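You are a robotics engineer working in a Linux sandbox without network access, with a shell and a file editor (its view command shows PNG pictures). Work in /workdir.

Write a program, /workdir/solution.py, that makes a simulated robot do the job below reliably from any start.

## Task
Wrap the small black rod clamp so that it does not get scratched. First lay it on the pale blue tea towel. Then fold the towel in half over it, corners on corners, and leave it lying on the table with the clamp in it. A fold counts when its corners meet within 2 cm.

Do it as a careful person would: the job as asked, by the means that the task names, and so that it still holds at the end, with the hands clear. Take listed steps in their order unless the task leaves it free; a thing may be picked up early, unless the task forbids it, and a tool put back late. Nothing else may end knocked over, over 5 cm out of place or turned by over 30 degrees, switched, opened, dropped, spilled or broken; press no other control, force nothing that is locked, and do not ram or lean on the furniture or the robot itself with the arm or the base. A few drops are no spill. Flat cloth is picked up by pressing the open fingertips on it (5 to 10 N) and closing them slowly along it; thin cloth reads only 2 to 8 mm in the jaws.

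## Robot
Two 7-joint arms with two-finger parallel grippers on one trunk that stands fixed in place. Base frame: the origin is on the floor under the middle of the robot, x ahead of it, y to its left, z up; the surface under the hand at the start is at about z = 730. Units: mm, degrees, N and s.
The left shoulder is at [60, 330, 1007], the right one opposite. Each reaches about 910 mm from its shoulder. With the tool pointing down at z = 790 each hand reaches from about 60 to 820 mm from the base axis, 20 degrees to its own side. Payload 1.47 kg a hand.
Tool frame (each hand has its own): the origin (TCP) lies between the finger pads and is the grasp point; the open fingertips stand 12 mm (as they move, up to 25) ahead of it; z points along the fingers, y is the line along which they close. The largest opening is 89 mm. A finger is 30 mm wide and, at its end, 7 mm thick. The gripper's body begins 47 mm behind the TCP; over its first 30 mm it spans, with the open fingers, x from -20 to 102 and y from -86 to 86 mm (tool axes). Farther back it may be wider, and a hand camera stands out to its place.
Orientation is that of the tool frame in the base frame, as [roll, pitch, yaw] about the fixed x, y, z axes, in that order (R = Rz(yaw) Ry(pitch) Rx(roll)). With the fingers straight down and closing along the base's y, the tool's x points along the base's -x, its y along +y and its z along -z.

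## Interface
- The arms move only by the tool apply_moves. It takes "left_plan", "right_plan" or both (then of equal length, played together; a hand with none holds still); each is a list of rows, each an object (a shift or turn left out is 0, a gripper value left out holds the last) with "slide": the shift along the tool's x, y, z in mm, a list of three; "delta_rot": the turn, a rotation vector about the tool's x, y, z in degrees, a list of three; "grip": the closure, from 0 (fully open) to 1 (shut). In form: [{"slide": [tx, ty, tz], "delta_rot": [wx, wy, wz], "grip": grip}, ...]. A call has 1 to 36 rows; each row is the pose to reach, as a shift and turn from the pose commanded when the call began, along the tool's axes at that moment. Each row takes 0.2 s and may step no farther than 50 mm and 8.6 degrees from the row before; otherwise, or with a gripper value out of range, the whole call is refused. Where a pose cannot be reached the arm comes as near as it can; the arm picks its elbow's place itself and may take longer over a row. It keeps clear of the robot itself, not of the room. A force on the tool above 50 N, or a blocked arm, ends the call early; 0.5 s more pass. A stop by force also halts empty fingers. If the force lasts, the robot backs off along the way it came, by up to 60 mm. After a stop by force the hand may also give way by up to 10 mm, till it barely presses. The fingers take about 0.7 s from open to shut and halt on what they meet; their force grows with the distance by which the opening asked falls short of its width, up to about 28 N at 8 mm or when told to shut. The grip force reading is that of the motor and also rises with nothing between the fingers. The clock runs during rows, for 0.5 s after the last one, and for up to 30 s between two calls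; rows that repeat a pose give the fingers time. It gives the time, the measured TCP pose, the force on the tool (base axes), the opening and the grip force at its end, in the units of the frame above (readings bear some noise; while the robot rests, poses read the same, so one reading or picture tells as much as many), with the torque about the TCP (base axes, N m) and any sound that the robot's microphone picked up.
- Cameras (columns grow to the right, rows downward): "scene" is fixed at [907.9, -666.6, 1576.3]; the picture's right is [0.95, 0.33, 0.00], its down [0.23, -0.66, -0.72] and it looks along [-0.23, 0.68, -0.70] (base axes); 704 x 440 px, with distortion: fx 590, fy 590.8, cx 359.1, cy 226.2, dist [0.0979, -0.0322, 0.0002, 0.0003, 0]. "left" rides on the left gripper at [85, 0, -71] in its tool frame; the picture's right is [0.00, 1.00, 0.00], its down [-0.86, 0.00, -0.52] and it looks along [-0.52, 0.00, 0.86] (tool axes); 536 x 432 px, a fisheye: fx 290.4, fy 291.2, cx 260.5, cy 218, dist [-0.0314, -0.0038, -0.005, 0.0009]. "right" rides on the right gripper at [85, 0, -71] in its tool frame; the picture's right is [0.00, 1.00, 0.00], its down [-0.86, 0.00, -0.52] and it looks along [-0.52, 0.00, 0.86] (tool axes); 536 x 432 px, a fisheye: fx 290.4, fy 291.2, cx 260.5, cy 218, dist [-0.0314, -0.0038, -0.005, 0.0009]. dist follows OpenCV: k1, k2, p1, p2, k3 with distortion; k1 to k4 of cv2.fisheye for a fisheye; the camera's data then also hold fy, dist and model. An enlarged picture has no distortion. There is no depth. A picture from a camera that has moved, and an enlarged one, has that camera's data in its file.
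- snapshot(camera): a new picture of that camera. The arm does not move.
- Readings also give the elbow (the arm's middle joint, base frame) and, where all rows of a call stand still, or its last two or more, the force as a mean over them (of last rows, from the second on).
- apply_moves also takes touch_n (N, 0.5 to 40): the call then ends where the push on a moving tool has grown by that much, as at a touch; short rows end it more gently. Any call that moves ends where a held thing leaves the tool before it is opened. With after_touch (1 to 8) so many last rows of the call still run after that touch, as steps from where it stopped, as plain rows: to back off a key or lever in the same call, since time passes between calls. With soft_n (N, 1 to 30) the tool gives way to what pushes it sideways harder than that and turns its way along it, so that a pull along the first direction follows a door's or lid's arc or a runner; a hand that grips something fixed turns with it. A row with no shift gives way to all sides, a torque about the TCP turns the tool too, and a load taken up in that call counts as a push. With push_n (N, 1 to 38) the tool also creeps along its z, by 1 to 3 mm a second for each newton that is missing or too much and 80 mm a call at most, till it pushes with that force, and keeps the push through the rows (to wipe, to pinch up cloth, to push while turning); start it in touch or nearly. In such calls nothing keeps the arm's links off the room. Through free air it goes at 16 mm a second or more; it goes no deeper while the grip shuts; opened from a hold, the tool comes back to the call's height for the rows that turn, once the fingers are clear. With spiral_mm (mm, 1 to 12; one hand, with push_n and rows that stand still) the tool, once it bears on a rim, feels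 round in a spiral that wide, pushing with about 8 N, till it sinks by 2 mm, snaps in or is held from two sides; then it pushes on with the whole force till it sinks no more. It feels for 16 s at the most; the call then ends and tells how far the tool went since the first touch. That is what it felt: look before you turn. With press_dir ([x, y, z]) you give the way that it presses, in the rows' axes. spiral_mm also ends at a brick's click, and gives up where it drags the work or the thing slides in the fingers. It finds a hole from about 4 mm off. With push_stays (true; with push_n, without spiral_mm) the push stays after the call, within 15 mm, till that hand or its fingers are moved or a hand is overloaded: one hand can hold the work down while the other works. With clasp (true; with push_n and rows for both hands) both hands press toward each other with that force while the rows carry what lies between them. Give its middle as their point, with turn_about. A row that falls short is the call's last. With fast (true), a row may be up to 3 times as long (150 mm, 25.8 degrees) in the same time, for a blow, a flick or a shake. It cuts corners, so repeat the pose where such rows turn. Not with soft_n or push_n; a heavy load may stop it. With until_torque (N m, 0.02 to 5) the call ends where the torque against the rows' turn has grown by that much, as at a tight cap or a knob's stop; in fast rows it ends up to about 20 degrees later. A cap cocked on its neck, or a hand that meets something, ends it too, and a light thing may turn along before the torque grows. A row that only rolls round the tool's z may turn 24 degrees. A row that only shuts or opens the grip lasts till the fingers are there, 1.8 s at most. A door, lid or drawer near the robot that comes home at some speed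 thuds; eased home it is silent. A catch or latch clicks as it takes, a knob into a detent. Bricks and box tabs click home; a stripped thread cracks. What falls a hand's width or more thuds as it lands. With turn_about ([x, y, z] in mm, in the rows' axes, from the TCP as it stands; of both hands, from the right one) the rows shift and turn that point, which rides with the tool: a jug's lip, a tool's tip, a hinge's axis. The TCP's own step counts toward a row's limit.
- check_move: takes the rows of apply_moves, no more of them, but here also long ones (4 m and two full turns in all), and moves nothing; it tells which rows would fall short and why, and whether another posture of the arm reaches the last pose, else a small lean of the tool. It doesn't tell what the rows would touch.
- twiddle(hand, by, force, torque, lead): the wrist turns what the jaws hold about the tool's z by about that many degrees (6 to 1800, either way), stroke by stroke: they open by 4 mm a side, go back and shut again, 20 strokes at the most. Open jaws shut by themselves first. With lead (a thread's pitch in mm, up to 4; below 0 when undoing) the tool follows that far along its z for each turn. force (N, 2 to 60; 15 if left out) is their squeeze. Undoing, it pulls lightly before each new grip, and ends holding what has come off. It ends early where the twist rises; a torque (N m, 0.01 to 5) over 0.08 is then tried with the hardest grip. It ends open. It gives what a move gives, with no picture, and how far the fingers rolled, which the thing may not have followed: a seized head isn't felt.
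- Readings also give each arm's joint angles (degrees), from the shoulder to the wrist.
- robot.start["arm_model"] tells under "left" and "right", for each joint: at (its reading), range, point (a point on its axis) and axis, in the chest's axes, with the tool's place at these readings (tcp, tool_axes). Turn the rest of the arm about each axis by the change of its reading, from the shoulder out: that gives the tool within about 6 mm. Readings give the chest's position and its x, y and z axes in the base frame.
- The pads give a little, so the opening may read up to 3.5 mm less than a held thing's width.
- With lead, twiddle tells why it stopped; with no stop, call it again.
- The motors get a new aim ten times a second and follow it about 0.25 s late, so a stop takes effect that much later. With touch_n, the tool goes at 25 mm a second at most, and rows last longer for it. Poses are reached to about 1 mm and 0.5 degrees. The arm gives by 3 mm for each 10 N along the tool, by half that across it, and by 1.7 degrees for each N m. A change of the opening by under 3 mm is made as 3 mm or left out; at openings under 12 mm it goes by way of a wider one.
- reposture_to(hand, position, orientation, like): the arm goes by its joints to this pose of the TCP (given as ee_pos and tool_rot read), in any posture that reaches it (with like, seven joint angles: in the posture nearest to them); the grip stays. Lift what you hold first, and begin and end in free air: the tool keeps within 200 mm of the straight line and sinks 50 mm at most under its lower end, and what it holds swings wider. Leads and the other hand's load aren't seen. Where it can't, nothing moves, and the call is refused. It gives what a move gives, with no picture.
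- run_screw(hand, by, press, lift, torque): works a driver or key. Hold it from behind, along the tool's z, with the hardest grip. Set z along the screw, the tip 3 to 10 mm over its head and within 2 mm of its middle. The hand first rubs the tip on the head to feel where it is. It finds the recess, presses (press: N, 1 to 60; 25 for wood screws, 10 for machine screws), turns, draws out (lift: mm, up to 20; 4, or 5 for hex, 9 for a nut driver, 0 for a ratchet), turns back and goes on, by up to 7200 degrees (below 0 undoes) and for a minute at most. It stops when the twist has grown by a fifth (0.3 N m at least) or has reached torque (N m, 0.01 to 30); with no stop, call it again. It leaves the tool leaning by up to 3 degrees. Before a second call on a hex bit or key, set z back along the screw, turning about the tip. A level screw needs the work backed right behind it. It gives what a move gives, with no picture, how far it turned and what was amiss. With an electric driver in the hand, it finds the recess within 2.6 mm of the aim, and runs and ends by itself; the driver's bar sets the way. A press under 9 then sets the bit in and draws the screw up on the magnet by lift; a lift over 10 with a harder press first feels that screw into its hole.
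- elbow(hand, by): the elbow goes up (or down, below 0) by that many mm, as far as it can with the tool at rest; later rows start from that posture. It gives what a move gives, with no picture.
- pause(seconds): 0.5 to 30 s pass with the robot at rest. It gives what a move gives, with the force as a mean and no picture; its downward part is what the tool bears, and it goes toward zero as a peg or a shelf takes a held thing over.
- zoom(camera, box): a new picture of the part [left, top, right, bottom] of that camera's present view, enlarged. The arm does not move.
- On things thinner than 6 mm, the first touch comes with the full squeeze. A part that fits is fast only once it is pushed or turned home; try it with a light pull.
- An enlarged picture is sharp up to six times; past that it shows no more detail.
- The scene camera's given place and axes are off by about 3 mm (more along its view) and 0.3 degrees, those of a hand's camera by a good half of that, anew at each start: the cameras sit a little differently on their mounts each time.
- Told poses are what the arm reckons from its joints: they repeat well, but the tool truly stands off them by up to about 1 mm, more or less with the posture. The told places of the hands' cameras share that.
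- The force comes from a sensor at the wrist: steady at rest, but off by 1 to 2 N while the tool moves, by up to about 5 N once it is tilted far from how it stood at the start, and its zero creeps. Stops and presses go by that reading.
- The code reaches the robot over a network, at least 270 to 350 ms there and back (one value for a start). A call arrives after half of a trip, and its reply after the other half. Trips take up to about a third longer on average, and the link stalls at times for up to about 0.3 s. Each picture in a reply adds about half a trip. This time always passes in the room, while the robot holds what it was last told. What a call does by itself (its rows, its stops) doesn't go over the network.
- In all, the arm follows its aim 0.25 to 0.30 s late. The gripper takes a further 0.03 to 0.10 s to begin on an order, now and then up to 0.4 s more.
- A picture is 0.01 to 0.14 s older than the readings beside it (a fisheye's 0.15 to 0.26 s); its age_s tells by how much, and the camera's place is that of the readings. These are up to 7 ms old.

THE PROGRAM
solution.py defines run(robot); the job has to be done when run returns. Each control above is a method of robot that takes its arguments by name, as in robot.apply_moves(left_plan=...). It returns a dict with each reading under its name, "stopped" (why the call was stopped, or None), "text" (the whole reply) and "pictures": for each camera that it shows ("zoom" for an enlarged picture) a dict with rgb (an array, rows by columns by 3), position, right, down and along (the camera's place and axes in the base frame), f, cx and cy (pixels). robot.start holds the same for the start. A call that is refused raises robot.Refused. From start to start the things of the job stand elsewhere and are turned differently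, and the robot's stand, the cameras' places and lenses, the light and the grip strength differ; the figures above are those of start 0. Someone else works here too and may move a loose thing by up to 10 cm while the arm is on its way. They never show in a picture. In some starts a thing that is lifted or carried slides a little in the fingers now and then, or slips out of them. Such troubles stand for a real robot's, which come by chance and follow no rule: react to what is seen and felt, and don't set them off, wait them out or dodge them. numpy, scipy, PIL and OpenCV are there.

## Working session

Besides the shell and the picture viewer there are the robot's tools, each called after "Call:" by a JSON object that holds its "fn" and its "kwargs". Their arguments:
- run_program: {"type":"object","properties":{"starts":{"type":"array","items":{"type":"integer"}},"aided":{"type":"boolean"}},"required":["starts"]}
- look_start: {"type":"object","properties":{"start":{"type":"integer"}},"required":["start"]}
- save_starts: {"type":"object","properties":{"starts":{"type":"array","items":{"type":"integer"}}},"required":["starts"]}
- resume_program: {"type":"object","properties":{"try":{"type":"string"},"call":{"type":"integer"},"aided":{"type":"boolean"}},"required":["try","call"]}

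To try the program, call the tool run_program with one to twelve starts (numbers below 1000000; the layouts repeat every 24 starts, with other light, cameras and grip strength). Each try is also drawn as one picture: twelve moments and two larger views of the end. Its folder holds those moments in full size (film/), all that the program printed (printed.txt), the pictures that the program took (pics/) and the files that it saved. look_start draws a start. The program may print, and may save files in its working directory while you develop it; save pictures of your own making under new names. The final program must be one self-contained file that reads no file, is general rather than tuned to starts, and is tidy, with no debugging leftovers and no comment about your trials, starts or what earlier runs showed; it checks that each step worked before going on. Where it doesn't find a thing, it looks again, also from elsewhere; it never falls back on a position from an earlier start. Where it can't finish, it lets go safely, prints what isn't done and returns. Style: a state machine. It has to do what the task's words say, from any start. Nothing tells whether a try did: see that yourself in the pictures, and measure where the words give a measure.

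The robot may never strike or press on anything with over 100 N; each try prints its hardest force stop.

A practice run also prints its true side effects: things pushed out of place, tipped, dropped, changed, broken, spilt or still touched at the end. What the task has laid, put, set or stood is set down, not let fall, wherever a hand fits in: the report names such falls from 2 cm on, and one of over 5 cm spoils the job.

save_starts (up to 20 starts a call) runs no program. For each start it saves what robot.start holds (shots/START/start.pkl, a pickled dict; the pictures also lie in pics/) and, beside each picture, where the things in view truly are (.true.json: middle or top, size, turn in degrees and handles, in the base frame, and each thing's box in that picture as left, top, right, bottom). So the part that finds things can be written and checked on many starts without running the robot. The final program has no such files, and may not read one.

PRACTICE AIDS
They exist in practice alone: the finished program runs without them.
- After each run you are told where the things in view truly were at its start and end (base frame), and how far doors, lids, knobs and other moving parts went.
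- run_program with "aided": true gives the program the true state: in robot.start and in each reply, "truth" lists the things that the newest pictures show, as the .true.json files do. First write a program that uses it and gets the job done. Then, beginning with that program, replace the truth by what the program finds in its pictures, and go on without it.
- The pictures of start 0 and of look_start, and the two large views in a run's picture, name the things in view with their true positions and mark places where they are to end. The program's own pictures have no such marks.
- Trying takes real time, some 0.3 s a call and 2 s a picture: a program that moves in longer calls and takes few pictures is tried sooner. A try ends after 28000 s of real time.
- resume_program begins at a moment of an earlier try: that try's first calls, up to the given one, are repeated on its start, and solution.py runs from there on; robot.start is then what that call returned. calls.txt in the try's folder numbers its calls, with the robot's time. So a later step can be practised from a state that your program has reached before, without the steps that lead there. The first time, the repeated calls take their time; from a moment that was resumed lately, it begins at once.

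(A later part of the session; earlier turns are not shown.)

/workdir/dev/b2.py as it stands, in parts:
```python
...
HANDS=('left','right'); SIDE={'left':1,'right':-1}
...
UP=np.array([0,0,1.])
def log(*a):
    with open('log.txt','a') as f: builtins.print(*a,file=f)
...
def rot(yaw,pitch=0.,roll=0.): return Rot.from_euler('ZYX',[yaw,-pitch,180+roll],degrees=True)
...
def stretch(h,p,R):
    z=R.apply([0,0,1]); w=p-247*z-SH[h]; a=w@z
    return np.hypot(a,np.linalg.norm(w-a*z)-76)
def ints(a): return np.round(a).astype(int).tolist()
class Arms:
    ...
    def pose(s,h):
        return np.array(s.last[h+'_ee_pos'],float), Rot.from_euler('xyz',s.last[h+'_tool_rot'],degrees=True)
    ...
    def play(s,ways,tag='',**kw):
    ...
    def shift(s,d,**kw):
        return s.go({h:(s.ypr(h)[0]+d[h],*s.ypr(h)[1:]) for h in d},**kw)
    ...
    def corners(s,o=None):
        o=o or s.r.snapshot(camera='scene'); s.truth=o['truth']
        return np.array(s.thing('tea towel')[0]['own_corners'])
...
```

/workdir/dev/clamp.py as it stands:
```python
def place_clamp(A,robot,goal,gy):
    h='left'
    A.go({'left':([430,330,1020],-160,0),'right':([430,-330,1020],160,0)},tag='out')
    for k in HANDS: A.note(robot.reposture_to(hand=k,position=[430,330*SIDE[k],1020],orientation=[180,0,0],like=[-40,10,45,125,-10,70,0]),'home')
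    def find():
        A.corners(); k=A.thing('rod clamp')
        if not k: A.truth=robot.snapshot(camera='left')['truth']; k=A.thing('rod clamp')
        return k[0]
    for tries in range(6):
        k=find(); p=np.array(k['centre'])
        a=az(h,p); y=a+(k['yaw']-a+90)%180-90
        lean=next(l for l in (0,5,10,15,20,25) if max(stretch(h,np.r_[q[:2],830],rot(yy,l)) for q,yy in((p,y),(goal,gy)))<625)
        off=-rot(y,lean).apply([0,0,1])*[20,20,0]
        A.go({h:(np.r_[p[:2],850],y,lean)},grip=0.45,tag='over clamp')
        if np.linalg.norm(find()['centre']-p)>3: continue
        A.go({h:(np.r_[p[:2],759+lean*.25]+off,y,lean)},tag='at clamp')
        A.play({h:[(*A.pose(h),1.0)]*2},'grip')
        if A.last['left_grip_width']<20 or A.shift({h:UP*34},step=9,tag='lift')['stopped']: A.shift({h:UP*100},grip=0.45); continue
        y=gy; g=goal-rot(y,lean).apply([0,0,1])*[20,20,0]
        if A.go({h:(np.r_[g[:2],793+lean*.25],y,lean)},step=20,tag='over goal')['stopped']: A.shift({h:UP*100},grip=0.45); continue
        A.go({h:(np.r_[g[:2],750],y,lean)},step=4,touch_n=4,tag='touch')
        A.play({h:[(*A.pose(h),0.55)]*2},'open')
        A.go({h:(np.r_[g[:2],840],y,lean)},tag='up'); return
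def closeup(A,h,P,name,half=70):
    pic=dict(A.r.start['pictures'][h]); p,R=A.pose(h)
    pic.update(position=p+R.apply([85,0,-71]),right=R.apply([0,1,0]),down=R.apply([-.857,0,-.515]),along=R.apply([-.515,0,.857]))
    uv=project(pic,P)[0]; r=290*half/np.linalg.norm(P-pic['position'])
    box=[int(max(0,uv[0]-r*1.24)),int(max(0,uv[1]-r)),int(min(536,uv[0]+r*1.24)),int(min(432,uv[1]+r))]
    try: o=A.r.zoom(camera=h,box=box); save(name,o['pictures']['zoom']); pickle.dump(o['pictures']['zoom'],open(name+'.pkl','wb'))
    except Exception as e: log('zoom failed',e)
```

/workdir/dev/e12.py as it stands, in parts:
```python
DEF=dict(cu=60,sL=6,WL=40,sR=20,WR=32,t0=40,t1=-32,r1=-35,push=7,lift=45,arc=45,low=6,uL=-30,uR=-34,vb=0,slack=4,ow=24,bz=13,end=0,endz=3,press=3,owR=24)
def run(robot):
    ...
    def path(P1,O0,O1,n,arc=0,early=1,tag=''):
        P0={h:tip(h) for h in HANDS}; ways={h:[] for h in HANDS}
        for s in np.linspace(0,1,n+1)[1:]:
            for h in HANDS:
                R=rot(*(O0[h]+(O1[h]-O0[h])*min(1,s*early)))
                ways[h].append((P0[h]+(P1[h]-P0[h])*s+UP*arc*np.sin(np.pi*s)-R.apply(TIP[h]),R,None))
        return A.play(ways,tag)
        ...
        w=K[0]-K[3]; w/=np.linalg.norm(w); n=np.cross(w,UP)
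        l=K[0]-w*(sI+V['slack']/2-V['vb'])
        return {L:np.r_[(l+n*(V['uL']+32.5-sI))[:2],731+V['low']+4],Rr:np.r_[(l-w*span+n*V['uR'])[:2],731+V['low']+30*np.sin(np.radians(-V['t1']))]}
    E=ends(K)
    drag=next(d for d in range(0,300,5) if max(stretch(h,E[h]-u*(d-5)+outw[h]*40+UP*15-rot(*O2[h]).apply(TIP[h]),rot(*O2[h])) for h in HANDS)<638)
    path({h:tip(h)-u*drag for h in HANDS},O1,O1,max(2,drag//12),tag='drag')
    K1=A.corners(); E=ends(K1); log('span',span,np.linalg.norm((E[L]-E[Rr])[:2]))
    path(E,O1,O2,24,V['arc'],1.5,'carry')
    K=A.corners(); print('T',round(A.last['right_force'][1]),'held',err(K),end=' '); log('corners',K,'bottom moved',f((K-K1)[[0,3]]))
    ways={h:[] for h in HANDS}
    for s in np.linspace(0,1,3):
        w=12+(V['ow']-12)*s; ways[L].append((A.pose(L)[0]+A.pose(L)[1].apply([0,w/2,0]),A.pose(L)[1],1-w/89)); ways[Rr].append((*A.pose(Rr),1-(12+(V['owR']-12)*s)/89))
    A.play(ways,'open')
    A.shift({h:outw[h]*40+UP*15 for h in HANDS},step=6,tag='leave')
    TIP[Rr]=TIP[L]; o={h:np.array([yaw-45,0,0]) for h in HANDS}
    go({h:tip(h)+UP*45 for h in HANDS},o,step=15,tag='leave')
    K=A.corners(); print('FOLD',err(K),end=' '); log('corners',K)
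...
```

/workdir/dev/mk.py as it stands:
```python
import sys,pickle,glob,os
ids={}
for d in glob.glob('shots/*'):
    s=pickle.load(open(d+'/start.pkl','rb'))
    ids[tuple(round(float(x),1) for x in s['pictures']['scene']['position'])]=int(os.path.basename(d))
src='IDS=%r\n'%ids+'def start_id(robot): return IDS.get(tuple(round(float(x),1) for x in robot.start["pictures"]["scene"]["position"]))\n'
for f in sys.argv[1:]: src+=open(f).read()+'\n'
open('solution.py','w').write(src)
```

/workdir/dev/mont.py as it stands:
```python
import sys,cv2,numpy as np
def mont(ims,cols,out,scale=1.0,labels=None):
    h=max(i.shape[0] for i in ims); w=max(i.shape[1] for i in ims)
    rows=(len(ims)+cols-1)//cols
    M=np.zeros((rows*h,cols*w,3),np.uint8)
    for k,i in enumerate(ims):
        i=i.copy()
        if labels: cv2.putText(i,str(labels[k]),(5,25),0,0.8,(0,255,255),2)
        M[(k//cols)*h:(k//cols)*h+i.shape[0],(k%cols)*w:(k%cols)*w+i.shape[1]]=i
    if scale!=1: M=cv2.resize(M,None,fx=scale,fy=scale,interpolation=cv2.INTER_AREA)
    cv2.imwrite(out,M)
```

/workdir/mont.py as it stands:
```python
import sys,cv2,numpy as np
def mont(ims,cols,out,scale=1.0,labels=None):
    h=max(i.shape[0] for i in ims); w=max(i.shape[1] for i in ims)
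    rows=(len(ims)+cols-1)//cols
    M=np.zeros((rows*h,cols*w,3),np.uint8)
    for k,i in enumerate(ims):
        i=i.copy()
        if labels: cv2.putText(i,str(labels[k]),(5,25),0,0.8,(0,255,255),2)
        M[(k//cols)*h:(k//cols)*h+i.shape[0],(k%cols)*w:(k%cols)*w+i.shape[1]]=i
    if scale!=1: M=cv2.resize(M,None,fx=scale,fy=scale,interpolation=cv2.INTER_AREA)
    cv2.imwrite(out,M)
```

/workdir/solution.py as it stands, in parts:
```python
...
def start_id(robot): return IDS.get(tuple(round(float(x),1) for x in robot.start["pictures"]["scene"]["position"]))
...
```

Call:
{"fn": "run_program", "kwargs": {"starts": [0,2,3,4,6,7,12,14,17,21], "aided": true}}

```text
start 0: the program ran to its end; ended at 86 s after 44 calls; force stops 0; side effects: none; picture: runs/021_start0/film.png
truly, at the start (base frame, mm): rod clamp middle [397.0, -37.0, 742.0], turned -14.0 degrees; tea towel middle [599.0, -51.0, 731.0], its own corners [[728.0, 129.0, 731.0], [430.0, 79.0, 731.0], [475.0, -222.0, 731.0], [773.0, -171.0, 731.0]], 100% lying open; tea table top top [715.0, 300.0, 730.0], turned -90.0 degrees; mug middle [443.0, 330.0, 777.0], turned -140.0 degrees; mug middle [623.0, 400.0, 777.0], turned -100.0 degrees; flask cup middle [900.0, 400.0, 962.0], turned -90.0 degrees; vacuum flask middle [900.0, 400.0, 856.0], turned -90.0 degrees; mug middle [473.0, 500.0, 777.0], turned 180.0 degrees
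truly, at the end (base frame, mm): rod clamp middle [531.0, -50.0, 743.0], turned -80.0 degrees; tea towel middle [554.0, -55.0, 736.0], its own corners [[594.0, 113.0, 731.0], [591.0, 90.0, 751.0], [654.0, -182.0, 731.0], [642.0, -184.0, 731.0]], 51% lying open; tea table top top [715.0, 300.0, 730.0], turned -90.0 degrees; mug middle [443.0, 330.0, 777.0], turned -140.0 degrees; mug middle [623.0, 400.0, 777.0], turned -100.0 degrees; mug middle [473.0, 500.0, 777.0], turned 180.0 degrees
{} [2.3, 2.3] moved 29,-29,-1|9,7,16 T 3 held -36,-47,10|-34,7,37 FOLD -21,-35,25|9,0,9 END -7,-22,20|12,0,0

start 2: the program ran to its end; ended at 86 s after 44 calls; force stops 0; side effects: none; picture: runs/021_start2/film.png
truly, at the start (base frame, mm): rod clamp middle [347.0, 319.0, 742.0], turned 28.0 degrees; tea towel middle [549.0, -51.0, 731.0], its own corners [[678.0, 129.0, 731.0], [380.0, 79.0, 731.0], [425.0, -222.0, 731.0], [723.0, -171.0, 731.0]], 100% lying open; tea table top top [665.0, 300.0, 730.0], turned -90.0 degrees; mug middle [470.0, 369.0, 777.0], turned -140.0 degrees; mug middle [650.0, 439.0, 777.0], turned -100.0 degrees; mug middle [500.0, 539.0, 777.0], turned 180.0 degrees
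truly, at the end (base frame, mm): rod clamp middle [529.0, -46.0, 743.0], turned -80.0 degrees; tea towel middle [545.0, -49.0, 736.0], its own corners [[601.0, 116.0, 731.0], [589.0, 97.0, 750.0], [625.0, -186.0, 736.0], [635.0, -185.0, 731.0]], 51% lying open; tea table top top [665.0, 300.0, 730.0], turned -90.0 degrees; mug middle [470.0, 369.0, 777.0], turned -140.0 degrees; mug middle [650.0, 439.0, 777.0], turned -100.0 degrees; vacuum flask middle [850.0, 400.0, 856.0], turned -90.0 degrees; mug middle [500.0, 539.0, 777.0], turned 180.0 degrees; flask cup middle [850.0, 400.0, 962.0], turned -90.0 degrees
truly, parts that move: water cooler cold paddle turns from 0 (shut) to 22 (open) degrees: -0 at the start, -0 to -0 on the way, -0 at the end
{} [2.4, 2.0] moved 29,-29,-1|6,5,16 T 0 held -41,-41,8|-28,13,39 FOLD -30,-28,23|-12,3,15 END -15,-17,19|-10,1,5

start 3: the program ran to its end; ended at 90 s after 44 calls; force stops 0; side effects: none; picture: runs/021_start3/film.png
truly, at the start (base frame, mm): rod clamp middle [763.0, 228.0, 742.0], turned 135.0 degrees; tea towel middle [649.0, -1.0, 731.0], its own corners [[778.0, 179.0, 731.0], [480.0, 129.0, 731.0], [525.0, -172.0, 731.0], [823.0, -121.0, 731.0]], 100% lying open; tea table top top [765.0, 350.0, 730.0], turned -90.0 degrees; mug middle [506.0, 380.0, 777.0], turned -140.0 degrees; mug middle [686.0, 450.0, 777.0], turned -100.0 degrees; mug middle [536.0, 550.0, 777.0], turned 180.0 degrees
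truly, at the end (base frame, mm): rod clamp middle [530.0, -16.0, 743.0], turned 99.0 degrees; tea towel middle [554.0, -19.0, 736.0], its own corners [[596.0, 149.0, 731.0], [588.0, 123.0, 752.0], [653.0, -149.0, 731.0], [646.0, -144.0, 731.0]], 51% lying open; tea table top top [765.0, 350.0, 730.0], turned -90.0 degrees; mug middle [506.0, 380.0, 777.0], turned -140.0 degrees; mug middle [686.0, 450.0, 777.0], turned -100.0 degrees; mug middle [536.0, 550.0, 777.0], turned 180.0 degrees
{'WL': 46} [2.4, 2.0] moved 33,-34,-1|7,6,15 T 1 held -42,-48,10|-43,4,39 FOLD -28,-38,25|1,-5,6 END -12,-24,21|6,-6,0

start 4: the program ran to its end; ended at 104 s after 50 calls; force stops 1, the hardest at 50 N; side effects: none; picture: runs/021_start4/film.png
truly, at the start (base frame, mm): rod clamp middle [352.0, 212.0, 742.0], turned 81.0 degrees; tea towel middle [549.0, -101.0, 731.0], its own corners [[678.0, 79.0, 731.0], [380.0, 29.0, 731.0], [425.0, -272.0, 731.0], [723.0, -221.0, 731.0]], 100% lying open; tea table top top [665.0, 250.0, 730.0], turned -90.0 degrees; mug middle [525.0, 280.0, 777.0], turned -140.0 degrees; mug middle [556.0, 450.0, 777.0], turned 180.0 degrees; mug middle [706.0, 350.0, 777.0], turned -100.0 degrees; flask cup middle [850.0, 350.0, 962.0], turned -90.0 degrees; vacuum flask middle [850.0, 350.0, 856.0], turned -90.0 degrees
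truly, at the end (base frame, mm): rod clamp middle [529.0, -101.0, 743.0], turned 99.0 degrees; tea towel middle [555.0, -105.0, 735.0], its own corners [[595.0, 64.0, 731.0], [595.0, 42.0, 748.0], [654.0, -239.0, 731.0], [641.0, -233.0, 731.0]], 52% lying open; tea table top top [665.0, 250.0, 730.0], turned -90.0 degrees; mug middle [525.0, 280.0, 777.0], turned -140.0 degrees; mug middle [706.0, 350.0, 777.0], turned -100.0 degrees; mug middle [556.0, 450.0, 777.0], turned 180.0 degrees; vacuum flask middle [850.0, 350.0, 856.0], turned -90.0 degrees; flask cup middle [850.0, 350.0, 962.0], turned -90.0 degrees
truly, parts that move: water cooler cold paddle turns from 0 (shut) to 22 (open) degrees: -0 at the start, -0 to -0 on the way, -0 at the end
{'owR': 14} STOP at clamp stopped in row 3 (left hand): the force on the tool passed its limit a
[2.4, 3.3] moved 29,-29,-1|6,6,16 T 2 held -37,-45,9|-36,10,38 FOLD -18,-36,26|6,-5,11 END -4,-22,17|12,-8,0

start 6: the program ran to its end; ended at 95 s after 43 calls; force stops 0; side effects: none; picture: runs/021_start6/film.png
truly, at the start (base frame, mm): rod clamp middle [436.0, 205.0, 742.0], turned 155.0 degrees; tea towel middle [549.0, -1.0, 731.0], its own corners [[678.0, 179.0, 731.0], [380.0, 129.0, 731.0], [425.0, -172.0, 731.0], [723.0, -121.0, 731.0]], 100% lying open; tea table top top [665.0, 350.0, 730.0], turned -90.0 degrees; mug middle [569.0, 380.0, 777.0], turned -140.0 degrees; mug middle [599.0, 550.0, 777.0], turned 180.0 degrees; mug middle [749.0, 450.0, 777.0], turned -100.0 degrees; flask cup middle [850.0, 450.0, 962.0], turned -90.0 degrees; vacuum flask middle [850.0, 450.0, 856.0], turned -90.0 degrees
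truly, at the end (base frame, mm): rod clamp middle [526.0, 1.0, 743.0], turned 101.0 degrees; tea towel middle [548.0, 0.0, 736.0], its own corners [[590.0, 167.0, 731.0], [584.0, 148.0, 749.0], [647.0, -127.0, 731.0], [637.0, -130.0, 731.0]], 51% lying open; tea table top top [665.0, 350.0, 730.0], turned -90.0 degrees; mug middle [569.0, 380.0, 777.0], turned -140.0 degrees; mug middle [749.0, 450.0, 777.0], turned -100.0 degrees; mug middle [599.0, 550.0, 777.0], turned 180.0 degrees; vacuum flask middle [850.0, 450.0, 856.0], turned -90.0 degrees; flask cup middle [850.0, 450.0, 962.0], turned -90.0 degrees
truly, parts that move: water cooler cold paddle turns from 0 (shut) to 22 (open) degrees: -0 at the start, -0 to -0 on the way, -0 at the end
{'press': 0} [2.5, 2.0] moved 29,-28,-1|8,7,16 T 2 held -38,-44,8|-36,11,38 FOLD -26,-32,24|8,3,8 END -9,-18,18|10,1,0

start 7: the program ran to its end; ended at 88 s after 43 calls; force stops 0; side effects: none; picture: runs/021_start7/film.png
truly, at the start (base frame, mm): rod clamp middle [550.0, 234.0, 742.0], turned -143.0 degrees; tea towel middle [649.0, -1.0, 731.0], its own corners [[778.0, 179.0, 731.0], [480.0, 129.0, 731.0], [525.0, -172.0, 731.0], [823.0, -121.0, 731.0]], 100% lying open; tea table top top [765.0, 350.0, 730.0], turned -90.0 degrees; mug middle [640.0, 380.0, 777.0], turned -140.0 degrees
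truly, at the end (base frame, mm): rod clamp middle [535.0, -22.0, 743.0], turned 97.0 degrees; tea towel middle [556.0, -25.0, 736.0], its own corners [[605.0, 142.0, 731.0], [592.0, 116.0, 752.0], [652.0, -158.0, 731.0], [642.0, -157.0, 731.0]], 51% lying open; tea table top top [765.0, 350.0, 730.0], turned -90.0 degrees; mug middle [640.0, 380.0, 777.0], turned -140.0 degrees; mug middle [820.0, 450.0, 777.0], turned -100.0 degrees; mug middle [670.0, 550.0, 777.0], turned 180.0 degrees
{'WL': 46, 'press': 0} [2.4, 2.4] moved 33,-33,-1|6,6,15 T 2 held -44,-46,8|-36,11,38 FOLD -31,-35,25|5,-3,7 END -17,-23,21|10,-3,0

start 12: the program ran to its end; ended at 95 s after 50 calls; force stops 0; side effects: none; picture: runs/021_start12/film.png
truly, at the start (base frame, mm): rod clamp middle [564.0, 238.0, 742.0], turned -7.0 degrees; tea towel middle [599.0, -51.0, 731.0], its own corners [[728.0, 129.0, 731.0], [430.0, 79.0, 731.0], [475.0, -222.0, 731.0], [773.0, -171.0, 731.0]], 100% lying open; tea table top top [715.0, 300.0, 730.0], turned -90.0 degrees; mug middle [431.0, 330.0, 777.0], turned -140.0 degrees; mug middle [461.0, 500.0, 777.0], turned 180.0 degrees; mug middle [612.0, 400.0, 777.0], turned -100.0 degrees
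truly, at the end (base frame, mm): rod clamp middle [539.0, -62.0, 743.0], turned -83.0 degrees; tea towel middle [560.0, -66.0, 736.0], its own corners [[606.0, 102.0, 731.0], [597.0, 76.0, 750.0], [657.0, -198.0, 731.0], [648.0, -195.0, 731.0]], 51% lying open; tea table top top [715.0, 300.0, 730.0], turned -90.0 degrees; mug middle [431.0, 330.0, 777.0], turned -140.0 degrees; mug middle [612.0, 400.0, 777.0], turned -100.0 degrees; mug middle [461.0, 500.0, 777.0], turned 180.0 degrees
truly, parts that move: water cooler cold paddle turns from 0 (shut) to 22 (open) degrees: -0 at the start, -0 to -0 on the way, -0 at the end
{'WL': 46} [2.3, 2.0] moved 33,-33,-1|7,6,15 T 1 held -42,-47,9|-37,7,38 FOLD -26,-35,23|3,-4,7 END -13,-24,19|8,-4,0

start 14: the program ran to its end; ended at 105 s after 49 calls; force stops 0; side effects: none; picture: runs/021_start14/film.png
truly, at the start (base frame, mm): rod clamp middle [370.0, 155.0, 742.0], turned -110.0 degrees; tea towel middle [599.0, -51.0, 731.0], its own corners [[728.0, 129.0, 731.0], [430.0, 79.0, 731.0], [475.0, -222.0, 731.0], [773.0, -171.0, 731.0]], 100% lying open; tea table top top [715.0, 300.0, 730.0], turned -90.0 degrees; mug middle [562.0, 330.0, 777.0], turned -140.0 degrees
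truly, at the end (base frame, mm): rod clamp middle [535.0, -58.0, 743.0], turned 98.0 degrees; tea towel middle [560.0, -64.0, 736.0], its own corners [[600.0, 106.0, 731.0], [600.0, 78.0, 750.0], [654.0, -201.0, 731.0], [647.0, -190.0, 731.0]], 52% lying open; tea table top top [715.0, 300.0, 730.0], turned -90.0 degrees; mug middle [562.0, 330.0, 777.0], turned -140.0 degrees; mug middle [743.0, 400.0, 777.0], turned -100.0 degrees; mug middle [592.0, 500.0, 777.0], turned 180.0 degrees
truly, parts that move: water cooler cold paddle turns from 0 (shut) to 22 (open) degrees: -0 at the start, -0 to -0 on the way, -0 at the end
{'press': 0} [2.9, 2.9] moved 29,-29,-1|7,7,15 T 2 held -37,-44,9|-38,8,38 FOLD -17,-40,25|2,-10,11 END -5,-28,19|5,-12,0

start 17: the program ran to its end; ended at 95 s after 44 calls; force stops 0; side effects: none; picture: runs/021_start17/film.png
truly, at the start (base frame, mm): rod clamp middle [441.0, 254.0, 742.0], turned 114.0 degrees; tea towel middle [599.0, -51.0, 731.0], its own corners [[728.0, 129.0, 731.0], [430.0, 79.0, 731.0], [475.0, -222.0, 731.0], [773.0, -171.0, 731.0]], 100% lying open; tea table top top [715.0, 300.0, 730.0], turned -90.0 degrees; mug middle [520.0, 447.0, 777.0], turned -140.0 degrees; water cooler cold paddle middle [835.0, -595.0, 801.0], turned to -0.0 degrees (shut 0.0, open 22.0)
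truly, at the end (base frame, mm): rod clamp middle [529.0, -56.0, 743.0], turned 100.0 degrees; tea towel middle [555.0, -60.0, 735.0], its own corners [[594.0, 108.0, 731.0], [594.0, 90.0, 744.0], [655.0, -190.0, 731.0], [645.0, -187.0, 731.0]], 52% lying open; tea table top top [715.0, 300.0, 730.0], turned -90.0 degrees; mug middle [520.0, 447.0, 777.0], turned -140.0 degrees; mug middle [700.0, 517.0, 777.0], turned -100.0 degrees
truly, parts that move: water cooler cold paddle turns from 0 (shut) to 22 (open) degrees: -0 at the start, -0 to -0 on the way, -0 at the end
{'owR': 14} [2.3, 2.9] moved 30,-29,-1|7,6,15 T 4 held -38,-44,9|-38,8,36 FOLD -19,-32,25|5,-4,1 END -3,-18,13|9,-5,0

start 21: the program ran to its end; ended at 96 s after 45 calls; force stops 0; side effects: none; picture: runs/021_start21/film.png
truly, at the start (base frame, mm): rod clamp middle [680.0, 387.0, 742.0], turned 13.0 degrees; tea towel middle [549.0, -51.0, 731.0], its own corners [[678.0, 129.0, 731.0], [380.0, 79.0, 731.0], [425.0, -222.0, 731.0], [723.0, -171.0, 731.0]], 100% lying open; tea table top top [665.0, 300.0, 730.0], turned -90.0 degrees; mug middle [500.0, 589.0, 777.0], turned 180.0 degrees; mug middle [470.0, 418.0, 777.0], turned -140.0 degrees; mug middle [650.0, 489.0, 777.0], turned -100.0 degrees; kettle switch middle [674.0, 682.0, 768.0], turned to 0.0 degrees (shut 0.0, open 14.0)
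truly, at the end (base frame, mm): rod clamp middle [536.0, -49.0, 743.0], turned -82.0 degrees; tea towel middle [559.0, -57.0, 736.0], its own corners [[602.0, 113.0, 731.0], [595.0, 85.0, 751.0], [651.0, -194.0, 731.0], [649.0, -182.0, 731.0]], 51% lying open; tea table top top [665.0, 300.0, 730.0], turned -90.0 degrees; mug middle [470.0, 418.0, 777.0], turned -140.0 degrees; mug middle [650.0, 489.0, 777.0], turned -100.0 degrees; vacuum flask middle [850.0, 400.0, 856.0], turned -90.0 degrees; flask cup middle [850.0, 400.0, 962.0], turned -90.0 degrees
truly, parts that move: kettle switch turns from 0 (shut) to 14 (open) degrees: 0 at the start, 0 to 0 on the way, 0 at the end; kettle lid turns from 0 (shut) to 82 (open) degrees: -0 at the start, -0 to -0 on the way, -0 at the end
{'WL': 46, 'owR': 14} [2.4, 2.4] moved 33,-34,-1|7,6,16 T 3 held -40,-49,9|-40,4,37 FOLD -22,-38,24|-2,-11,6 END -11,-26,20|0,-12,0
```

```bash
cd /workdir && python3 - <<'EOF'
import cv2,sys
sys.path.insert(0,'dev')
from mont import *
fs=['020_start4/al','020_start12/al','020_start12/bl','020_start12/cl','020_start17/al','020_start17/dl','020_start17/cl','021_start0/cl']
mont([cv2.imread('runs/'+f+'.png') for f in fs],4,'v/a.png',0.7,fs)
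EOF
```

```text
(no output)
```

View /workdir/v/a.png

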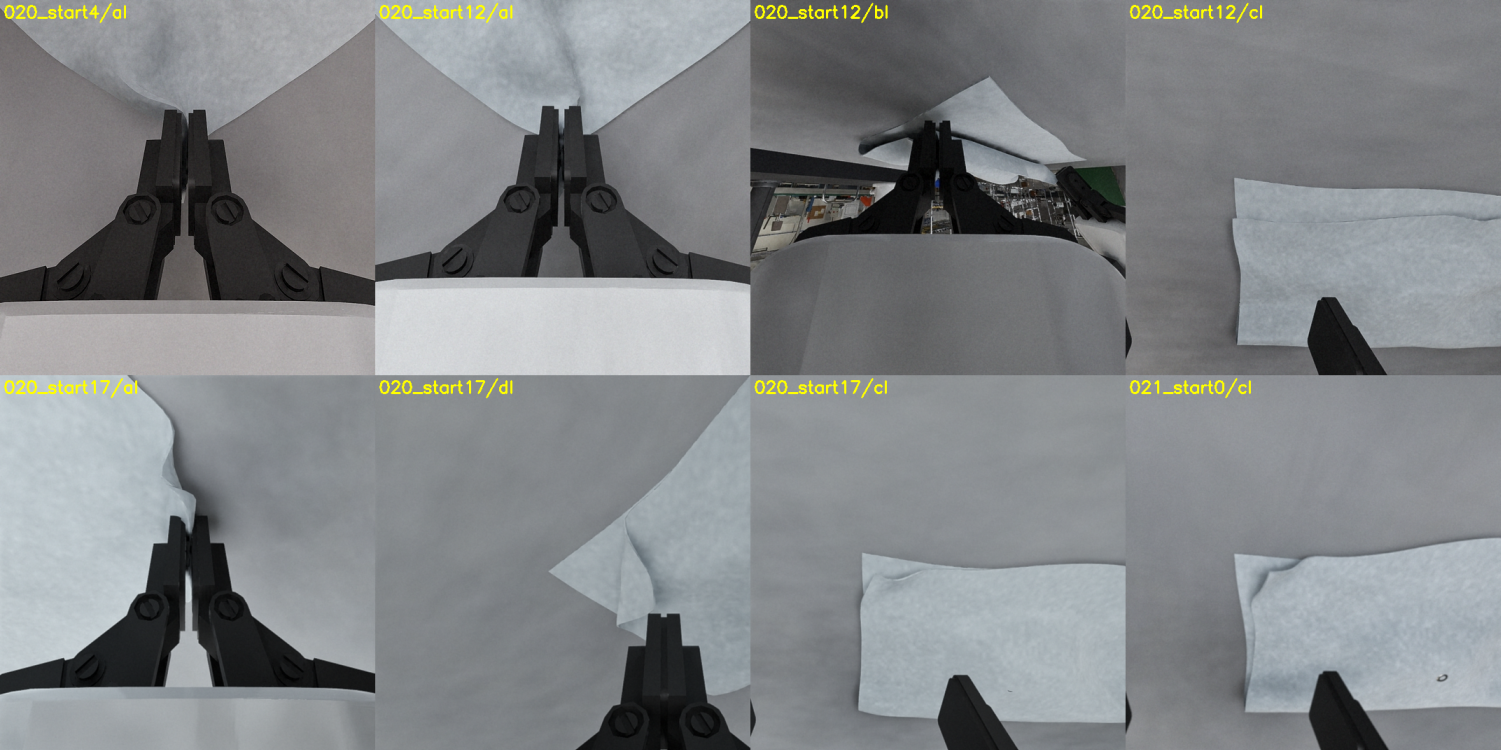

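```bash
cd /workdir && cat > dev/e13.py <<'EOF'
DEF=dict(cu=60,s=(40,20),W=(64,32),t0=40,t1=-32,push=7,lift=45,arc=45,low=6,uu=(-32,-40),vL=26,slack=4,ow=24,bz=14,endz=3,sh=1)
def run(robot):
    A=Arms(robot)
    V=dict(DEF,**VAR[start_id(robot)]); print(VAR[start_id(robot)],end=' ')
    P2=lambda k:dict(zip(HANDS,V[k]))
    C=A.corners(robot.start); c=C.mean(0)
    u=(C[0]+C[3]-C[1]-C[2]); u/=np.linalg.norm(u)
    place_clamp(A,robot,c+u*V['cu'],np.degrees(np.arctan2(u[1],u[0]))-90)
    C=A.corners(); N={'left':C[1],'right':C[2]}
    u=(C[0]+C[3]-C[1]-C[2]); u/=np.linalg.norm(u); v=np.array([-u[1],u[0],0]); yaw=np.degrees(np.arctan2(u[1],u[0]))
    B=np.stack([u,v,UP]); S=SIDE; L,Rr=HANDS
    f=lambda M:str(ints(np.array(M)@B.T)).replace(' ','').replace('[[','').replace(']]','').replace('],[','|')
    err=lambda K:f([K[1]-K[0],K[2]-K[3]])
    width=lambda:[A.last[h+'_grip_width'] for h in HANDS]
    inw={h:(u-v*S[h])/2**.5 for h in HANDS}; outw={h:(u+v*S[h])/2**.5 for h in HANDS}
    TIP={h:np.array([-15,0,24.]) for h in HANDS}; W=P2('W')
    def tip(h): p,R=A.pose(h); return p+R.apply(TIP[h])
    def go(P,O,**kw): A.go({h:(P[h]-rot(*O[h]).apply(TIP[h]),*O[h]) for h in P},**kw)
    def path(P1,O0,O1,n,arc=0,early=1,tag=''):
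        P0={h:tip(h) for h in HANDS}; ways={h:[] for h in HANDS}
        for s in np.linspace(0,1,n+1)[1:]:
            for h in HANDS:
                R=rot(*(O0[h]+(O1[h]-O0[h])*min(1,s*early)))
                ways[h].append((P0[h]+(P1[h]-P0[h])*s+UP*arc*np.sin(np.pi*s)-R.apply(TIP[h]),R,None))
        return A.play(ways,tag)
    O0={h:np.array([yaw-45*S[h],V['t0'],0]) for h in HANDS}
    G={h:N[h]+inw[h]*P2('s')[h] for h in HANDS}
    go({h:G[h]+UP*130 for h in HANDS},{h:O0[h]*[1,.3,1] for h in HANDS},tag='above')
    go({h:G[h]+UP*100 for h in HANDS},O0,tag='above')
    A.play({h:[(*A.pose(h),1-W[h]/89)] for h in HANDS},'width')
    go({h:G[h]+UP*5 for h in HANDS},O0,tag='near')
    pd=[float(x) for x in A.pose(L)[1].inv().apply(-UP)]
    A.play({h:[(*A.pose(h),None)]*8 for h in HANDS},push_n=V['push'],press_dir=pd,tag='press')
    A.play({h:[(A.pose(h)[0]-v*S[h]*W[h]*.35*V['sh']*s,A.pose(h)[1],1-W[h]/89*(1-s)) for s in list(np.linspace(0,1,15)[1:])+[1,1]] for h in HANDS},push_n=V['push'],press_dir=pd,tag='close')
    K=A.corners(); print(width(),'moved',f((K-C)[1:3]),end=' '); closeup(A,L,tip(L),'al',70)
    O1={h:np.array([yaw-23*S[h],0,0]) for h in HANDS}
    span=(tip(L)-tip(Rr))@v-V['slack']; inL=(N[L]-tip(L))@v
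    A.shift({h:UP*15-v*S[h]*V['slack']/2 for h in HANDS},step=5,tag='lift')
    path({h:tip(h)+UP*(V['lift']-15) for h in HANDS},O0,O1,10,tag='pitch')
    K=A.corners()
    if min(width())<0.3: print('lost',width()); return
    O2={h:np.array([yaw+45*S[h],V['t1'],0]) for h in HANDS}
    def ends(K):
        w=K[0]-K[3]; w/=np.linalg.norm(w); n=np.cross(w,UP)
        l=K[0]-w*(inL+V['slack']/2-3); z=731+V['low']+30*np.sin(np.radians(-V['t1']))
        return {L:np.r_[(l+n*V['uu'][0])[:2],z],Rr:np.r_[(l-w*span+n*V['uu'][1])[:2],z]}
    E=ends(K)
    drag=next(d for d in range(0,300,5) if max(stretch(h,E[h]-u*(d-5)+outw[h]*40+UP*15-rot(*O2[h]).apply(TIP[h]),rot(*O2[h])) for h in HANDS)<638)
    path({h:tip(h)-u*drag for h in HANDS},O1,O1,max(2,drag//12),tag='drag')
    K1=A.corners(); E=ends(K1); log('span',span,np.linalg.norm((E[L]-E[Rr])[:2]))
    path(E,O1,O2,24,V['arc'],1.5,'carry')
    K=A.corners(); print('T',round(A.last['right_force'][1]),'held',err(K),end=' '); log('corners',K,'bottom moved',f((K-K1)[[0,3]]))
    A.play({h:[(*A.pose(h),1-w/89) for w in np.linspace(12,V['ow'],3)] for h in HANDS},'open')
    A.shift({h:outw[h]*40+UP*15 for h in HANDS},step=6,tag='leave')
    TIP={h:np.array([0,0,24.]) for h in HANDS}; o={h:O2[h]*[1,0,0] for h in HANDS}
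    go({h:tip(h)+UP*45 for h in HANDS},o,step=15,tag='leave')
    K=A.corners(); print('FOLD',err(K),end=' '); log('corners',K)
    F={L:K[0],Rr:K[3]}
    at=lambda s,z,**kw: go({h:F[h]-outw[h]*(s+15)+UP*z for h in HANDS},o,**kw)
    at(70,60,grip=1); closeup(A,L,F[L]-outw[L]*30,'dl'); at(70,V['bz']+1); at(16,V['bz'],step=6); at(0,V['endz'],step=4)
    A.shift({h:UP*60 for h in HANDS},step=10); K=A.corners(); print('END',err(K)); log('corners',K)
    A.go({h:(F[h]+UP*100-u*45+v*S[h]*10,yaw,0) for h in HANDS},grip=0,tag='look')
    for h in HANDS: closeup(A,h,F[h]-outw[h]*40,'c'+h[0],80)
EOF
cat > dev/var.py <<'EOF'
VAR={k:{} for k in range(40)}
VAR[2]=dict(s=(43,20),W=(72,32)); VAR[3]=dict(s=(36,20),W=(60,32)); VAR[6]=dict(s=(33,20),W=(54,32)); VAR[7]=dict(s=(42,20),W=(54,32)); VAR[17]=dict(s=(47,20),W=(80,32)); VAR[21]=dict(sh=0); VAR[18]=dict(t0=25)
EOF
python3 dev/mk.py dev/b2.py dev/var.py dev/clamp.py dev/e13.py
```

```text
(no output)
```

Call:
{"fn": "run_program", "kwargs": {"starts": [0,2,3,6,7,17,18,21], "aided": true}}

```text
start 0: the program ran to its end; ended at 80 s after 43 calls; force stops 0; side effects: none; picture: runs/022_start0/film.png
truly, at the start (base frame, mm): rod clamp middle [397.0, -37.0, 742.0], turned -14.0 degrees; tea towel middle [599.0, -51.0, 731.0], its own corners [[728.0, 129.0, 731.0], [430.0, 79.0, 731.0], [475.0, -222.0, 731.0], [773.0, -171.0, 731.0]], 100% lying open; tea table top top [715.0, 300.0, 730.0], turned -90.0 degrees; mug middle [443.0, 330.0, 777.0], turned -140.0 degrees; mug middle [623.0, 400.0, 777.0], turned -100.0 degrees; flask cup middle [900.0, 400.0, 962.0], turned -90.0 degrees; vacuum flask middle [900.0, 400.0, 856.0], turned -90.0 degrees; mug middle [473.0, 500.0, 777.0], turned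 180.0 degrees
truly, at the end (base frame, mm): rod clamp middle [580.0, -54.0, 743.0], turned -82.0 degrees; tea towel middle [560.0, -64.0, 735.0], its own corners [[614.0, 104.0, 731.0], [616.0, 75.0, 741.0], [650.0, -186.0, 733.0], [658.0, -193.0, 731.0]], 53% lying open; tea table top top [715.0, 300.0, 730.0], turned -90.0 degrees; mug middle [443.0, 330.0, 777.0], turned -140.0 degrees; mug middle [623.0, 400.0, 777.0], turned -100.0 degrees; mug middle [473.0, 500.0, 777.0], turned 180.0 degrees; vacuum flask middle [900.0, 400.0, 856.0], turned -90.0 degrees
{} [2.0, 2.0] moved 14,-28,7|7,15,15 T 0 held -55,-46,51|-52,24,42 FOLD -4,-29,17|-10,9,3 END -3,-29,10|-7,8,2

start 2: the program ran to its end; ended at 81 s after 43 calls; force stops 0; side effects: none; picture: runs/022_start2/film.png
truly, at the start (base frame, mm): rod clamp middle [347.0, 319.0, 742.0], turned 28.0 degrees; tea towel middle [549.0, -51.0, 731.0], its own corners [[678.0, 129.0, 731.0], [380.0, 79.0, 731.0], [425.0, -222.0, 731.0], [723.0, -171.0, 731.0]], 100% lying open; tea table top top [665.0, 300.0, 730.0], turned -90.0 degrees; mug middle [470.0, 369.0, 777.0], turned -140.0 degrees; mug middle [650.0, 439.0, 777.0], turned -100.0 degrees; mug middle [500.0, 539.0, 777.0], turned 180.0 degrees
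truly, at the end (base frame, mm): rod clamp middle [550.0, -49.0, 743.0], turned -73.0 degrees; tea towel middle [555.0, -57.0, 736.0], its own corners [[604.0, 114.0, 731.0], [609.0, 85.0, 740.0], [630.0, -196.0, 744.0], [649.0, -186.0, 731.0]], 51% lying open; tea table top top [665.0, 300.0, 730.0], turned -90.0 degrees; mug middle [470.0, 369.0, 777.0], turned -140.0 degrees; mug middle [650.0, 439.0, 777.0], turned -100.0 degrees; vacuum flask middle [850.0, 400.0, 856.0], turned -90.0 degrees; flask cup middle [850.0, 400.0, 962.0], turned -90.0 degrees; mug middle [500.0, 539.0, 777.0], turned 180.0 degrees
truly, parts that move: water cooler cold paddle turns from 0 (shut) to 22 (open) degrees: -0 at the start, -0 to -0 on the way, -0 at the end
{'s': (43, 20), 'W': (72, 32)} [2.0, 2.0] moved 17,-32,8|8,16,16 T 0 held -48,-52,51|-42,18,37 FOLD 0,-29,10|-43,34,43 END 0,-29,9|-20,-7,13

start 3: the program ran to its end; ended at 82 s after 43 calls; force stops 0; side effects: none; picture: runs/022_start3/film.png
truly, at the start (base frame, mm): rod clamp middle [763.0, 228.0, 742.0], turned 135.0 degrees; tea towel middle [649.0, -1.0, 731.0], its own corners [[778.0, 179.0, 731.0], [480.0, 129.0, 731.0], [525.0, -172.0, 731.0], [823.0, -121.0, 731.0]], 100% lying open; tea table top top [765.0, 350.0, 730.0], turned -90.0 degrees; mug middle [506.0, 380.0, 777.0], turned -140.0 degrees; mug middle [686.0, 450.0, 777.0], turned -100.0 degrees; mug middle [536.0, 550.0, 777.0], turned 180.0 degrees
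truly, at the end (base frame, mm): rod clamp middle [543.0, -19.0, 743.0], turned 99.0 degrees; tea towel middle [551.0, -27.0, 736.0], its own corners [[607.0, 143.0, 731.0], [585.0, 118.0, 742.0], [628.0, -134.0, 733.0], [649.0, -158.0, 731.0]], 53% lying open; tea table top top [765.0, 350.0, 730.0], turned -90.0 degrees; mug middle [506.0, 380.0, 777.0], turned -140.0 degrees; mug middle [686.0, 450.0, 777.0], turned -100.0 degrees; mug middle [536.0, 550.0, 777.0], turned 180.0 degrees
{'s': (36, 20), 'W': (60, 32)} [2.4, 2.0] moved 14,-26,2|7,16,16 SHORT carry [47, 34] [538, 599]
T 1 held -91,-44,71|-64,26,58 SHORT leave [31, 26] [518, 602]
FOLD -32,-28,21|-20,32,2 SHORT  [10, 1] [502, 522]
END -26,-21,11|-17,27,2

start 6: the program ran to its end; ended at 80 s after 43 calls; force stops 0; side effects: none; picture: runs/022_start6/film.png
truly, at the start (base frame, mm): rod clamp middle [436.0, 205.0, 742.0], turned 155.0 degrees; tea towel middle [549.0, -1.0, 731.0], its own corners [[678.0, 179.0, 731.0], [380.0, 129.0, 731.0], [425.0, -172.0, 731.0], [723.0, -121.0, 731.0]], 100% lying open; tea table top top [665.0, 350.0, 730.0], turned -90.0 degrees; mug middle [569.0, 380.0, 777.0], turned -140.0 degrees; mug middle [599.0, 550.0, 777.0], turned 180.0 degrees; mug middle [749.0, 450.0, 777.0], turned -100.0 degrees; flask cup middle [850.0, 450.0, 962.0], turned -90.0 degrees; vacuum flask middle [850.0, 450.0, 856.0], turned -90.0 degrees
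truly, at the end (base frame, mm): rod clamp middle [542.0, -2.0, 743.0], turned 99.0 degrees; tea towel middle [561.0, -2.0, 737.0], its own corners [[613.0, 162.0, 731.0], [610.0, 155.0, 751.0], [583.0, -119.0, 764.0], [651.0, -133.0, 731.0]], 48% lying open; tea table top top [665.0, 350.0, 730.0], turned -90.0 degrees; mug middle [569.0, 380.0, 777.0], turned -140.0 degrees; mug middle [749.0, 450.0, 777.0], turned -100.0 degrees; mug middle [599.0, 550.0, 777.0], turned 180.0 degrees; vacuum flask middle [850.0, 450.0, 856.0], turned -90.0 degrees; flask cup middle [850.0, 450.0, 962.0], turned -90.0 degrees
truly, parts that move: water cooler cold paddle turns from 0 (shut) to 22 (open) degrees: -0 at the start, -0 to -0 on the way, -0 at the end
{'s': (33, 20), 'W': (54, 32)} [2.5, 2.0] moved 17,-25,1|9,17,15 T 0 held -53,-39,39|-48,15,36 FOLD -63,-34,34|-68,29,35 END -4,-6,20|-65,25,33

start 7: the program ran to its end; ended at 84 s after 43 calls; force stops 0; side effects: none; picture: runs/022_start7/film.png
truly, at the start (base frame, mm): rod clamp middle [550.0, 234.0, 742.0], turned -143.0 degrees; tea towel middle [649.0, -1.0, 731.0], its own corners [[778.0, 179.0, 731.0], [480.0, 129.0, 731.0], [525.0, -172.0, 731.0], [823.0, -121.0, 731.0]], 100% lying open; tea table top top [765.0, 350.0, 730.0], turned -90.0 degrees; mug middle [640.0, 380.0, 777.0], turned -140.0 degrees
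truly, at the end (base frame, mm): rod clamp middle [551.0, -11.0, 743.0], turned 105.0 degrees; tea towel middle [549.0, -20.0, 736.0], its own corners [[594.0, 151.0, 731.0], [598.0, 113.0, 747.0], [639.0, -147.0, 733.0], [647.0, -147.0, 731.0]], 51% lying open; tea table top top [765.0, 350.0, 730.0], turned -90.0 degrees; mug middle [640.0, 380.0, 777.0], turned -140.0 degrees; mug middle [820.0, 450.0, 777.0], turned -100.0 degrees; mug middle [670.0, 550.0, 777.0], turned 180.0 degrees
{'s': (42, 20), 'W': (54, 32)} [2.4, 2.0] moved 7,-23,21|6,17,15 T 0 held -44,-52,55|-42,22,40 FOLD -2,-38,16|-14,2,9 END -2,-38,16|-8,1,2

start 17: the program ran to its end; ended at 84 s after 43 calls; force stops 0; side effects: none; picture: runs/022_start17/film.png
truly, at the start (base frame, mm): rod clamp middle [441.0, 254.0, 742.0], turned 114.0 degrees; tea towel middle [599.0, -51.0, 731.0], its own corners [[728.0, 129.0, 731.0], [430.0, 79.0, 731.0], [475.0, -222.0, 731.0], [773.0, -171.0, 731.0]], 100% lying open; tea table top top [715.0, 300.0, 730.0], turned -90.0 degrees; mug middle [520.0, 447.0, 777.0], turned -140.0 degrees; water cooler cold paddle middle [835.0, -595.0, 801.0], turned to -0.0 degrees (shut 0.0, open 22.0)
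truly, at the end (base frame, mm): rod clamp middle [554.0, -63.0, 743.0], turned 96.0 degrees; tea towel middle [573.0, -69.0, 735.0], its own corners [[624.0, 97.0, 731.0], [629.0, 88.0, 734.0], [649.0, -210.0, 732.0], [652.0, -206.0, 731.0]], 49% lying open; tea table top top [715.0, 300.0, 730.0], turned -90.0 degrees; mug middle [520.0, 447.0, 777.0], turned -140.0 degrees; vacuum flask middle [900.0, 400.0, 856.0], turned -90.0 degrees
truly, parts that move: water cooler cold paddle turns from 0 (shut) to 22 (open) degrees: -0 at the start, -0 to -0 on the way, -0 at the end
{'s': (47, 20), 'W': (80, 32)} [11.3, 2.0] moved 21,-43,18|8,17,15 T 1 held -46,-55,51|-45,19,35 FOLD -7,-17,29|-65,29,34 END 3,-10,3|-4,-3,1

start 18: the program ran to its end; ended at 87 s after 51 calls; force stops 0; side effects: none; picture: runs/022_start18/film.png
truly, at the start (base frame, mm): rod clamp middle [361.0, 236.0, 742.0], turned -93.0 degrees; tea towel middle [549.0, -51.0, 731.0], its own corners [[678.0, 129.0, 731.0], [380.0, 79.0, 731.0], [425.0, -222.0, 731.0], [723.0, -171.0, 731.0]], 100% lying open; tea table top top [665.0, 300.0, 730.0], turned -90.0 degrees; flask cup middle [850.0, 400.0, 962.0], turned -90.0 degrees; mug middle [470.0, 431.0, 777.0], turned -140.0 degrees; vacuum flask middle [850.0, 400.0, 856.0], turned -90.0 degrees; mug middle [650.0, 501.0, 777.0], turned -100.0 degrees; mug middle [500.0, 601.0, 777.0], turned 180.0 degrees
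truly, at the end (base frame, mm): rod clamp middle [552.0, -46.0, 743.0], turned -92.0 degrees; tea towel middle [552.0, -51.0, 736.0], its own corners [[622.0, 112.0, 731.0], [615.0, 80.0, 742.0], [623.0, -183.0, 738.0], [638.0, -191.0, 731.0]], 52% lying open; tea table top top [665.0, 300.0, 730.0], turned -90.0 degrees; mug middle [470.0, 431.0, 777.0], turned -140.0 degrees; vacuum flask middle [850.0, 400.0, 856.0], turned -90.0 degrees; mug middle [650.0, 501.0, 777.0], turned -100.0 degrees; flask cup middle [850.0, 400.0, 962.0], turned -90.0 degrees
truly, parts that move: water cooler cold paddle turns from 0 (shut) to 22 (open) degrees: -0 at the start, -0 to -0 on the way, -0 at the end
{'t0': 25} STOP over goal stopped in row 1 (left hand): the held thing left the tool; the comman
[2.3, 2.3] moved 12,-29,11|7,17,16 T -2 held -68,-45,50|-32,27,38 FOLD -16,-33,22|-26,27,34 END -12,-30,11|-13,10,7

start 21: the program ran to its end; ended at 96 s after 44 calls; force stops 0; side effects: none; picture: runs/022_start21/film.png
truly, at the start (base frame, mm): rod clamp middle [680.0, 387.0, 742.0], turned 13.0 degrees; tea towel middle [549.0, -51.0, 731.0], its own corners [[678.0, 129.0, 731.0], [380.0, 79.0, 731.0], [425.0, -222.0, 731.0], [723.0, -171.0, 731.0]], 100% lying open; tea table top top [665.0, 300.0, 730.0], turned -90.0 degrees; mug middle [500.0, 589.0, 777.0], turned 180.0 degrees; mug middle [470.0, 418.0, 777.0], turned -140.0 degrees; mug middle [650.0, 489.0, 777.0], turned -100.0 degrees; kettle switch middle [674.0, 682.0, 768.0], turned to 0.0 degrees (shut 0.0, open 14.0)
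truly, at the end (base frame, mm): tea towel middle [574.0, -54.0, 736.0], its own corners [[627.0, 104.0, 731.0], [649.0, 95.0, 736.0], [638.0, -200.0, 732.0], [645.0, -197.0, 731.0]], 49% lying open; tea table top top [665.0, 300.0, 730.0], turned -90.0 degrees; mug middle [470.0, 418.0, 777.0], turned -140.0 degrees; vacuum flask middle [850.0, 400.0, 856.0], turned -90.0 degrees; mug middle [650.0, 489.0, 777.0], turned -100.0 degrees; flask cup middle [850.0, 400.0, 962.0], turned -90.0 degrees
truly, parts that move: kettle switch turns from 0 (shut) to 14 (open) degrees: 0 at the start, 0 to 0 on the way, 0 at the end; kettle lid turns from 0 (shut) to 82 (open) degrees: -0 at the start, -0 to -0 on the way, -0 at the end
{'sh': 0} [4.0, 1.9] moved 16,-15,1|4,5,7 T 5 held -73,-31,43|-34,21,38 SHORT leave [9, 4] [562, 628]
FOLD 15,-26,27|-8,9,10 END 20,-13,5|-7,-2,1
```

```bash
cd /workdir && python3 - <<'EOF'
s=open('dev/e12.py').read()
s=s.replace("uL=-30,uR=-34,vb=0,","uL=-28,uR=-36,vb=8,mode='cc',dl=14,so=11,Wc=36,pn=5,")
a=s.index("    at=lambda s,z")
b=s.index("    A.go({h:(F[h]+UP*100")
s=s[:a]+'''    Wc=V['Wc']; off={L:V['so']+Wc/2,Rr:15}
    def at(s,z,hs=HANDS,**kw): go({h:F[h]-outw[h]*(s+off[h])+UP*z for h in hs},o,**kw)
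    A.play({L:[(*A.pose(L),1-Wc/89)],Rr:[(*A.pose(Rr),1)]},'width')
    if V['mode']=='cc':
        at(60,60); at(60,V['bz']+1); at(16,V['bz'],step=6); at(0,V['endz'],step=4); print('br',err(A.corners()),end=' ')
        A.play({L:[(*A.pose(L),None)]*5},push_n=V['pn'],tag='press')
        A.play({L:[(A.pose(L)[0]-outw[L]*d/2,A.pose(L)[1],1-(Wc-d)/89) for d in np.linspace(3.5,V['dl'],int(V['dl']/3.4))]},push_n=V['pn'],tag='tent')
        print('tent',err(A.corners()),end=' '); closeup(A,L,tip(L),'dl',60)
        if V.get('back'): A.play({L:[(A.pose(L)[0]+outw[L]*d/2,A.pose(L)[1],1-(Wc-V['dl']+d)/89) for d in np.linspace(3.5,V['dl'],int(V['dl']/3.4))]},push_n=V['pn'],tag='untent')
    else:
        at(60,60,[Rr]); at(60,14,[Rr]); at(16,13,[Rr],step=6); at(0,3,[Rr],step=4); at(0,60,[Rr])
        K=A.corners(); H=np.r_[(K[1]+outw[L]*5)[:2],731]
        go({L:H+UP*60},o); go({L:H+UP*9},o,step=10); closeup(A,L,tip(L),'dl',60)
        A.play({L:[(*A.pose(L),1)]},'grip'); print('regrip',width()[0],end=' ')
        o2={L:o[L]+[0,0,-V['dl']]}
        go({L:H+UP*60-outw[L]*25},o2,step=8); print('up',err(A.corners()),end=' ')
        o2={L:o[L]+[0,0,-40]}
        go({L:F[L]-outw[L]*19+UP*14},o2,step=8); print('down',err(A.corners()),end=' ')
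        A.play({L:[(A.pose(L)[0]+A.pose(L)[1].apply([0,8,0]),A.pose(L)[1],1-16/89)]},'open')
        A.shift({L:outw[L]*35+UP*10},step=6)
    A.shift({h:UP*60 for h in HANDS},step=10); K=A.corners(); print('END',err(K)); log('corners',K)
'''+s[b:]
open('dev/e14.py','w').write(s)
EOF
cat > dev/var.py <<'EOF'
VAR={k:{} for k in range(40)}
VAR[2]=dict(dl=8); VAR[3]=dict(dl=21); VAR[6]=dict(dl=18,back=1); VAR[7]=dict(dl=14,pn=3,so=15); VAR[17]=dict(mode='h',dl=55); VAR[18]=dict(mode='h',dl=45); VAR[21]=dict(mode='h',dl=65)
EOF
python3 dev/mk.py dev/b2.py dev/var.py dev/clamp.py dev/e14.py
```

```text
(no output)
```

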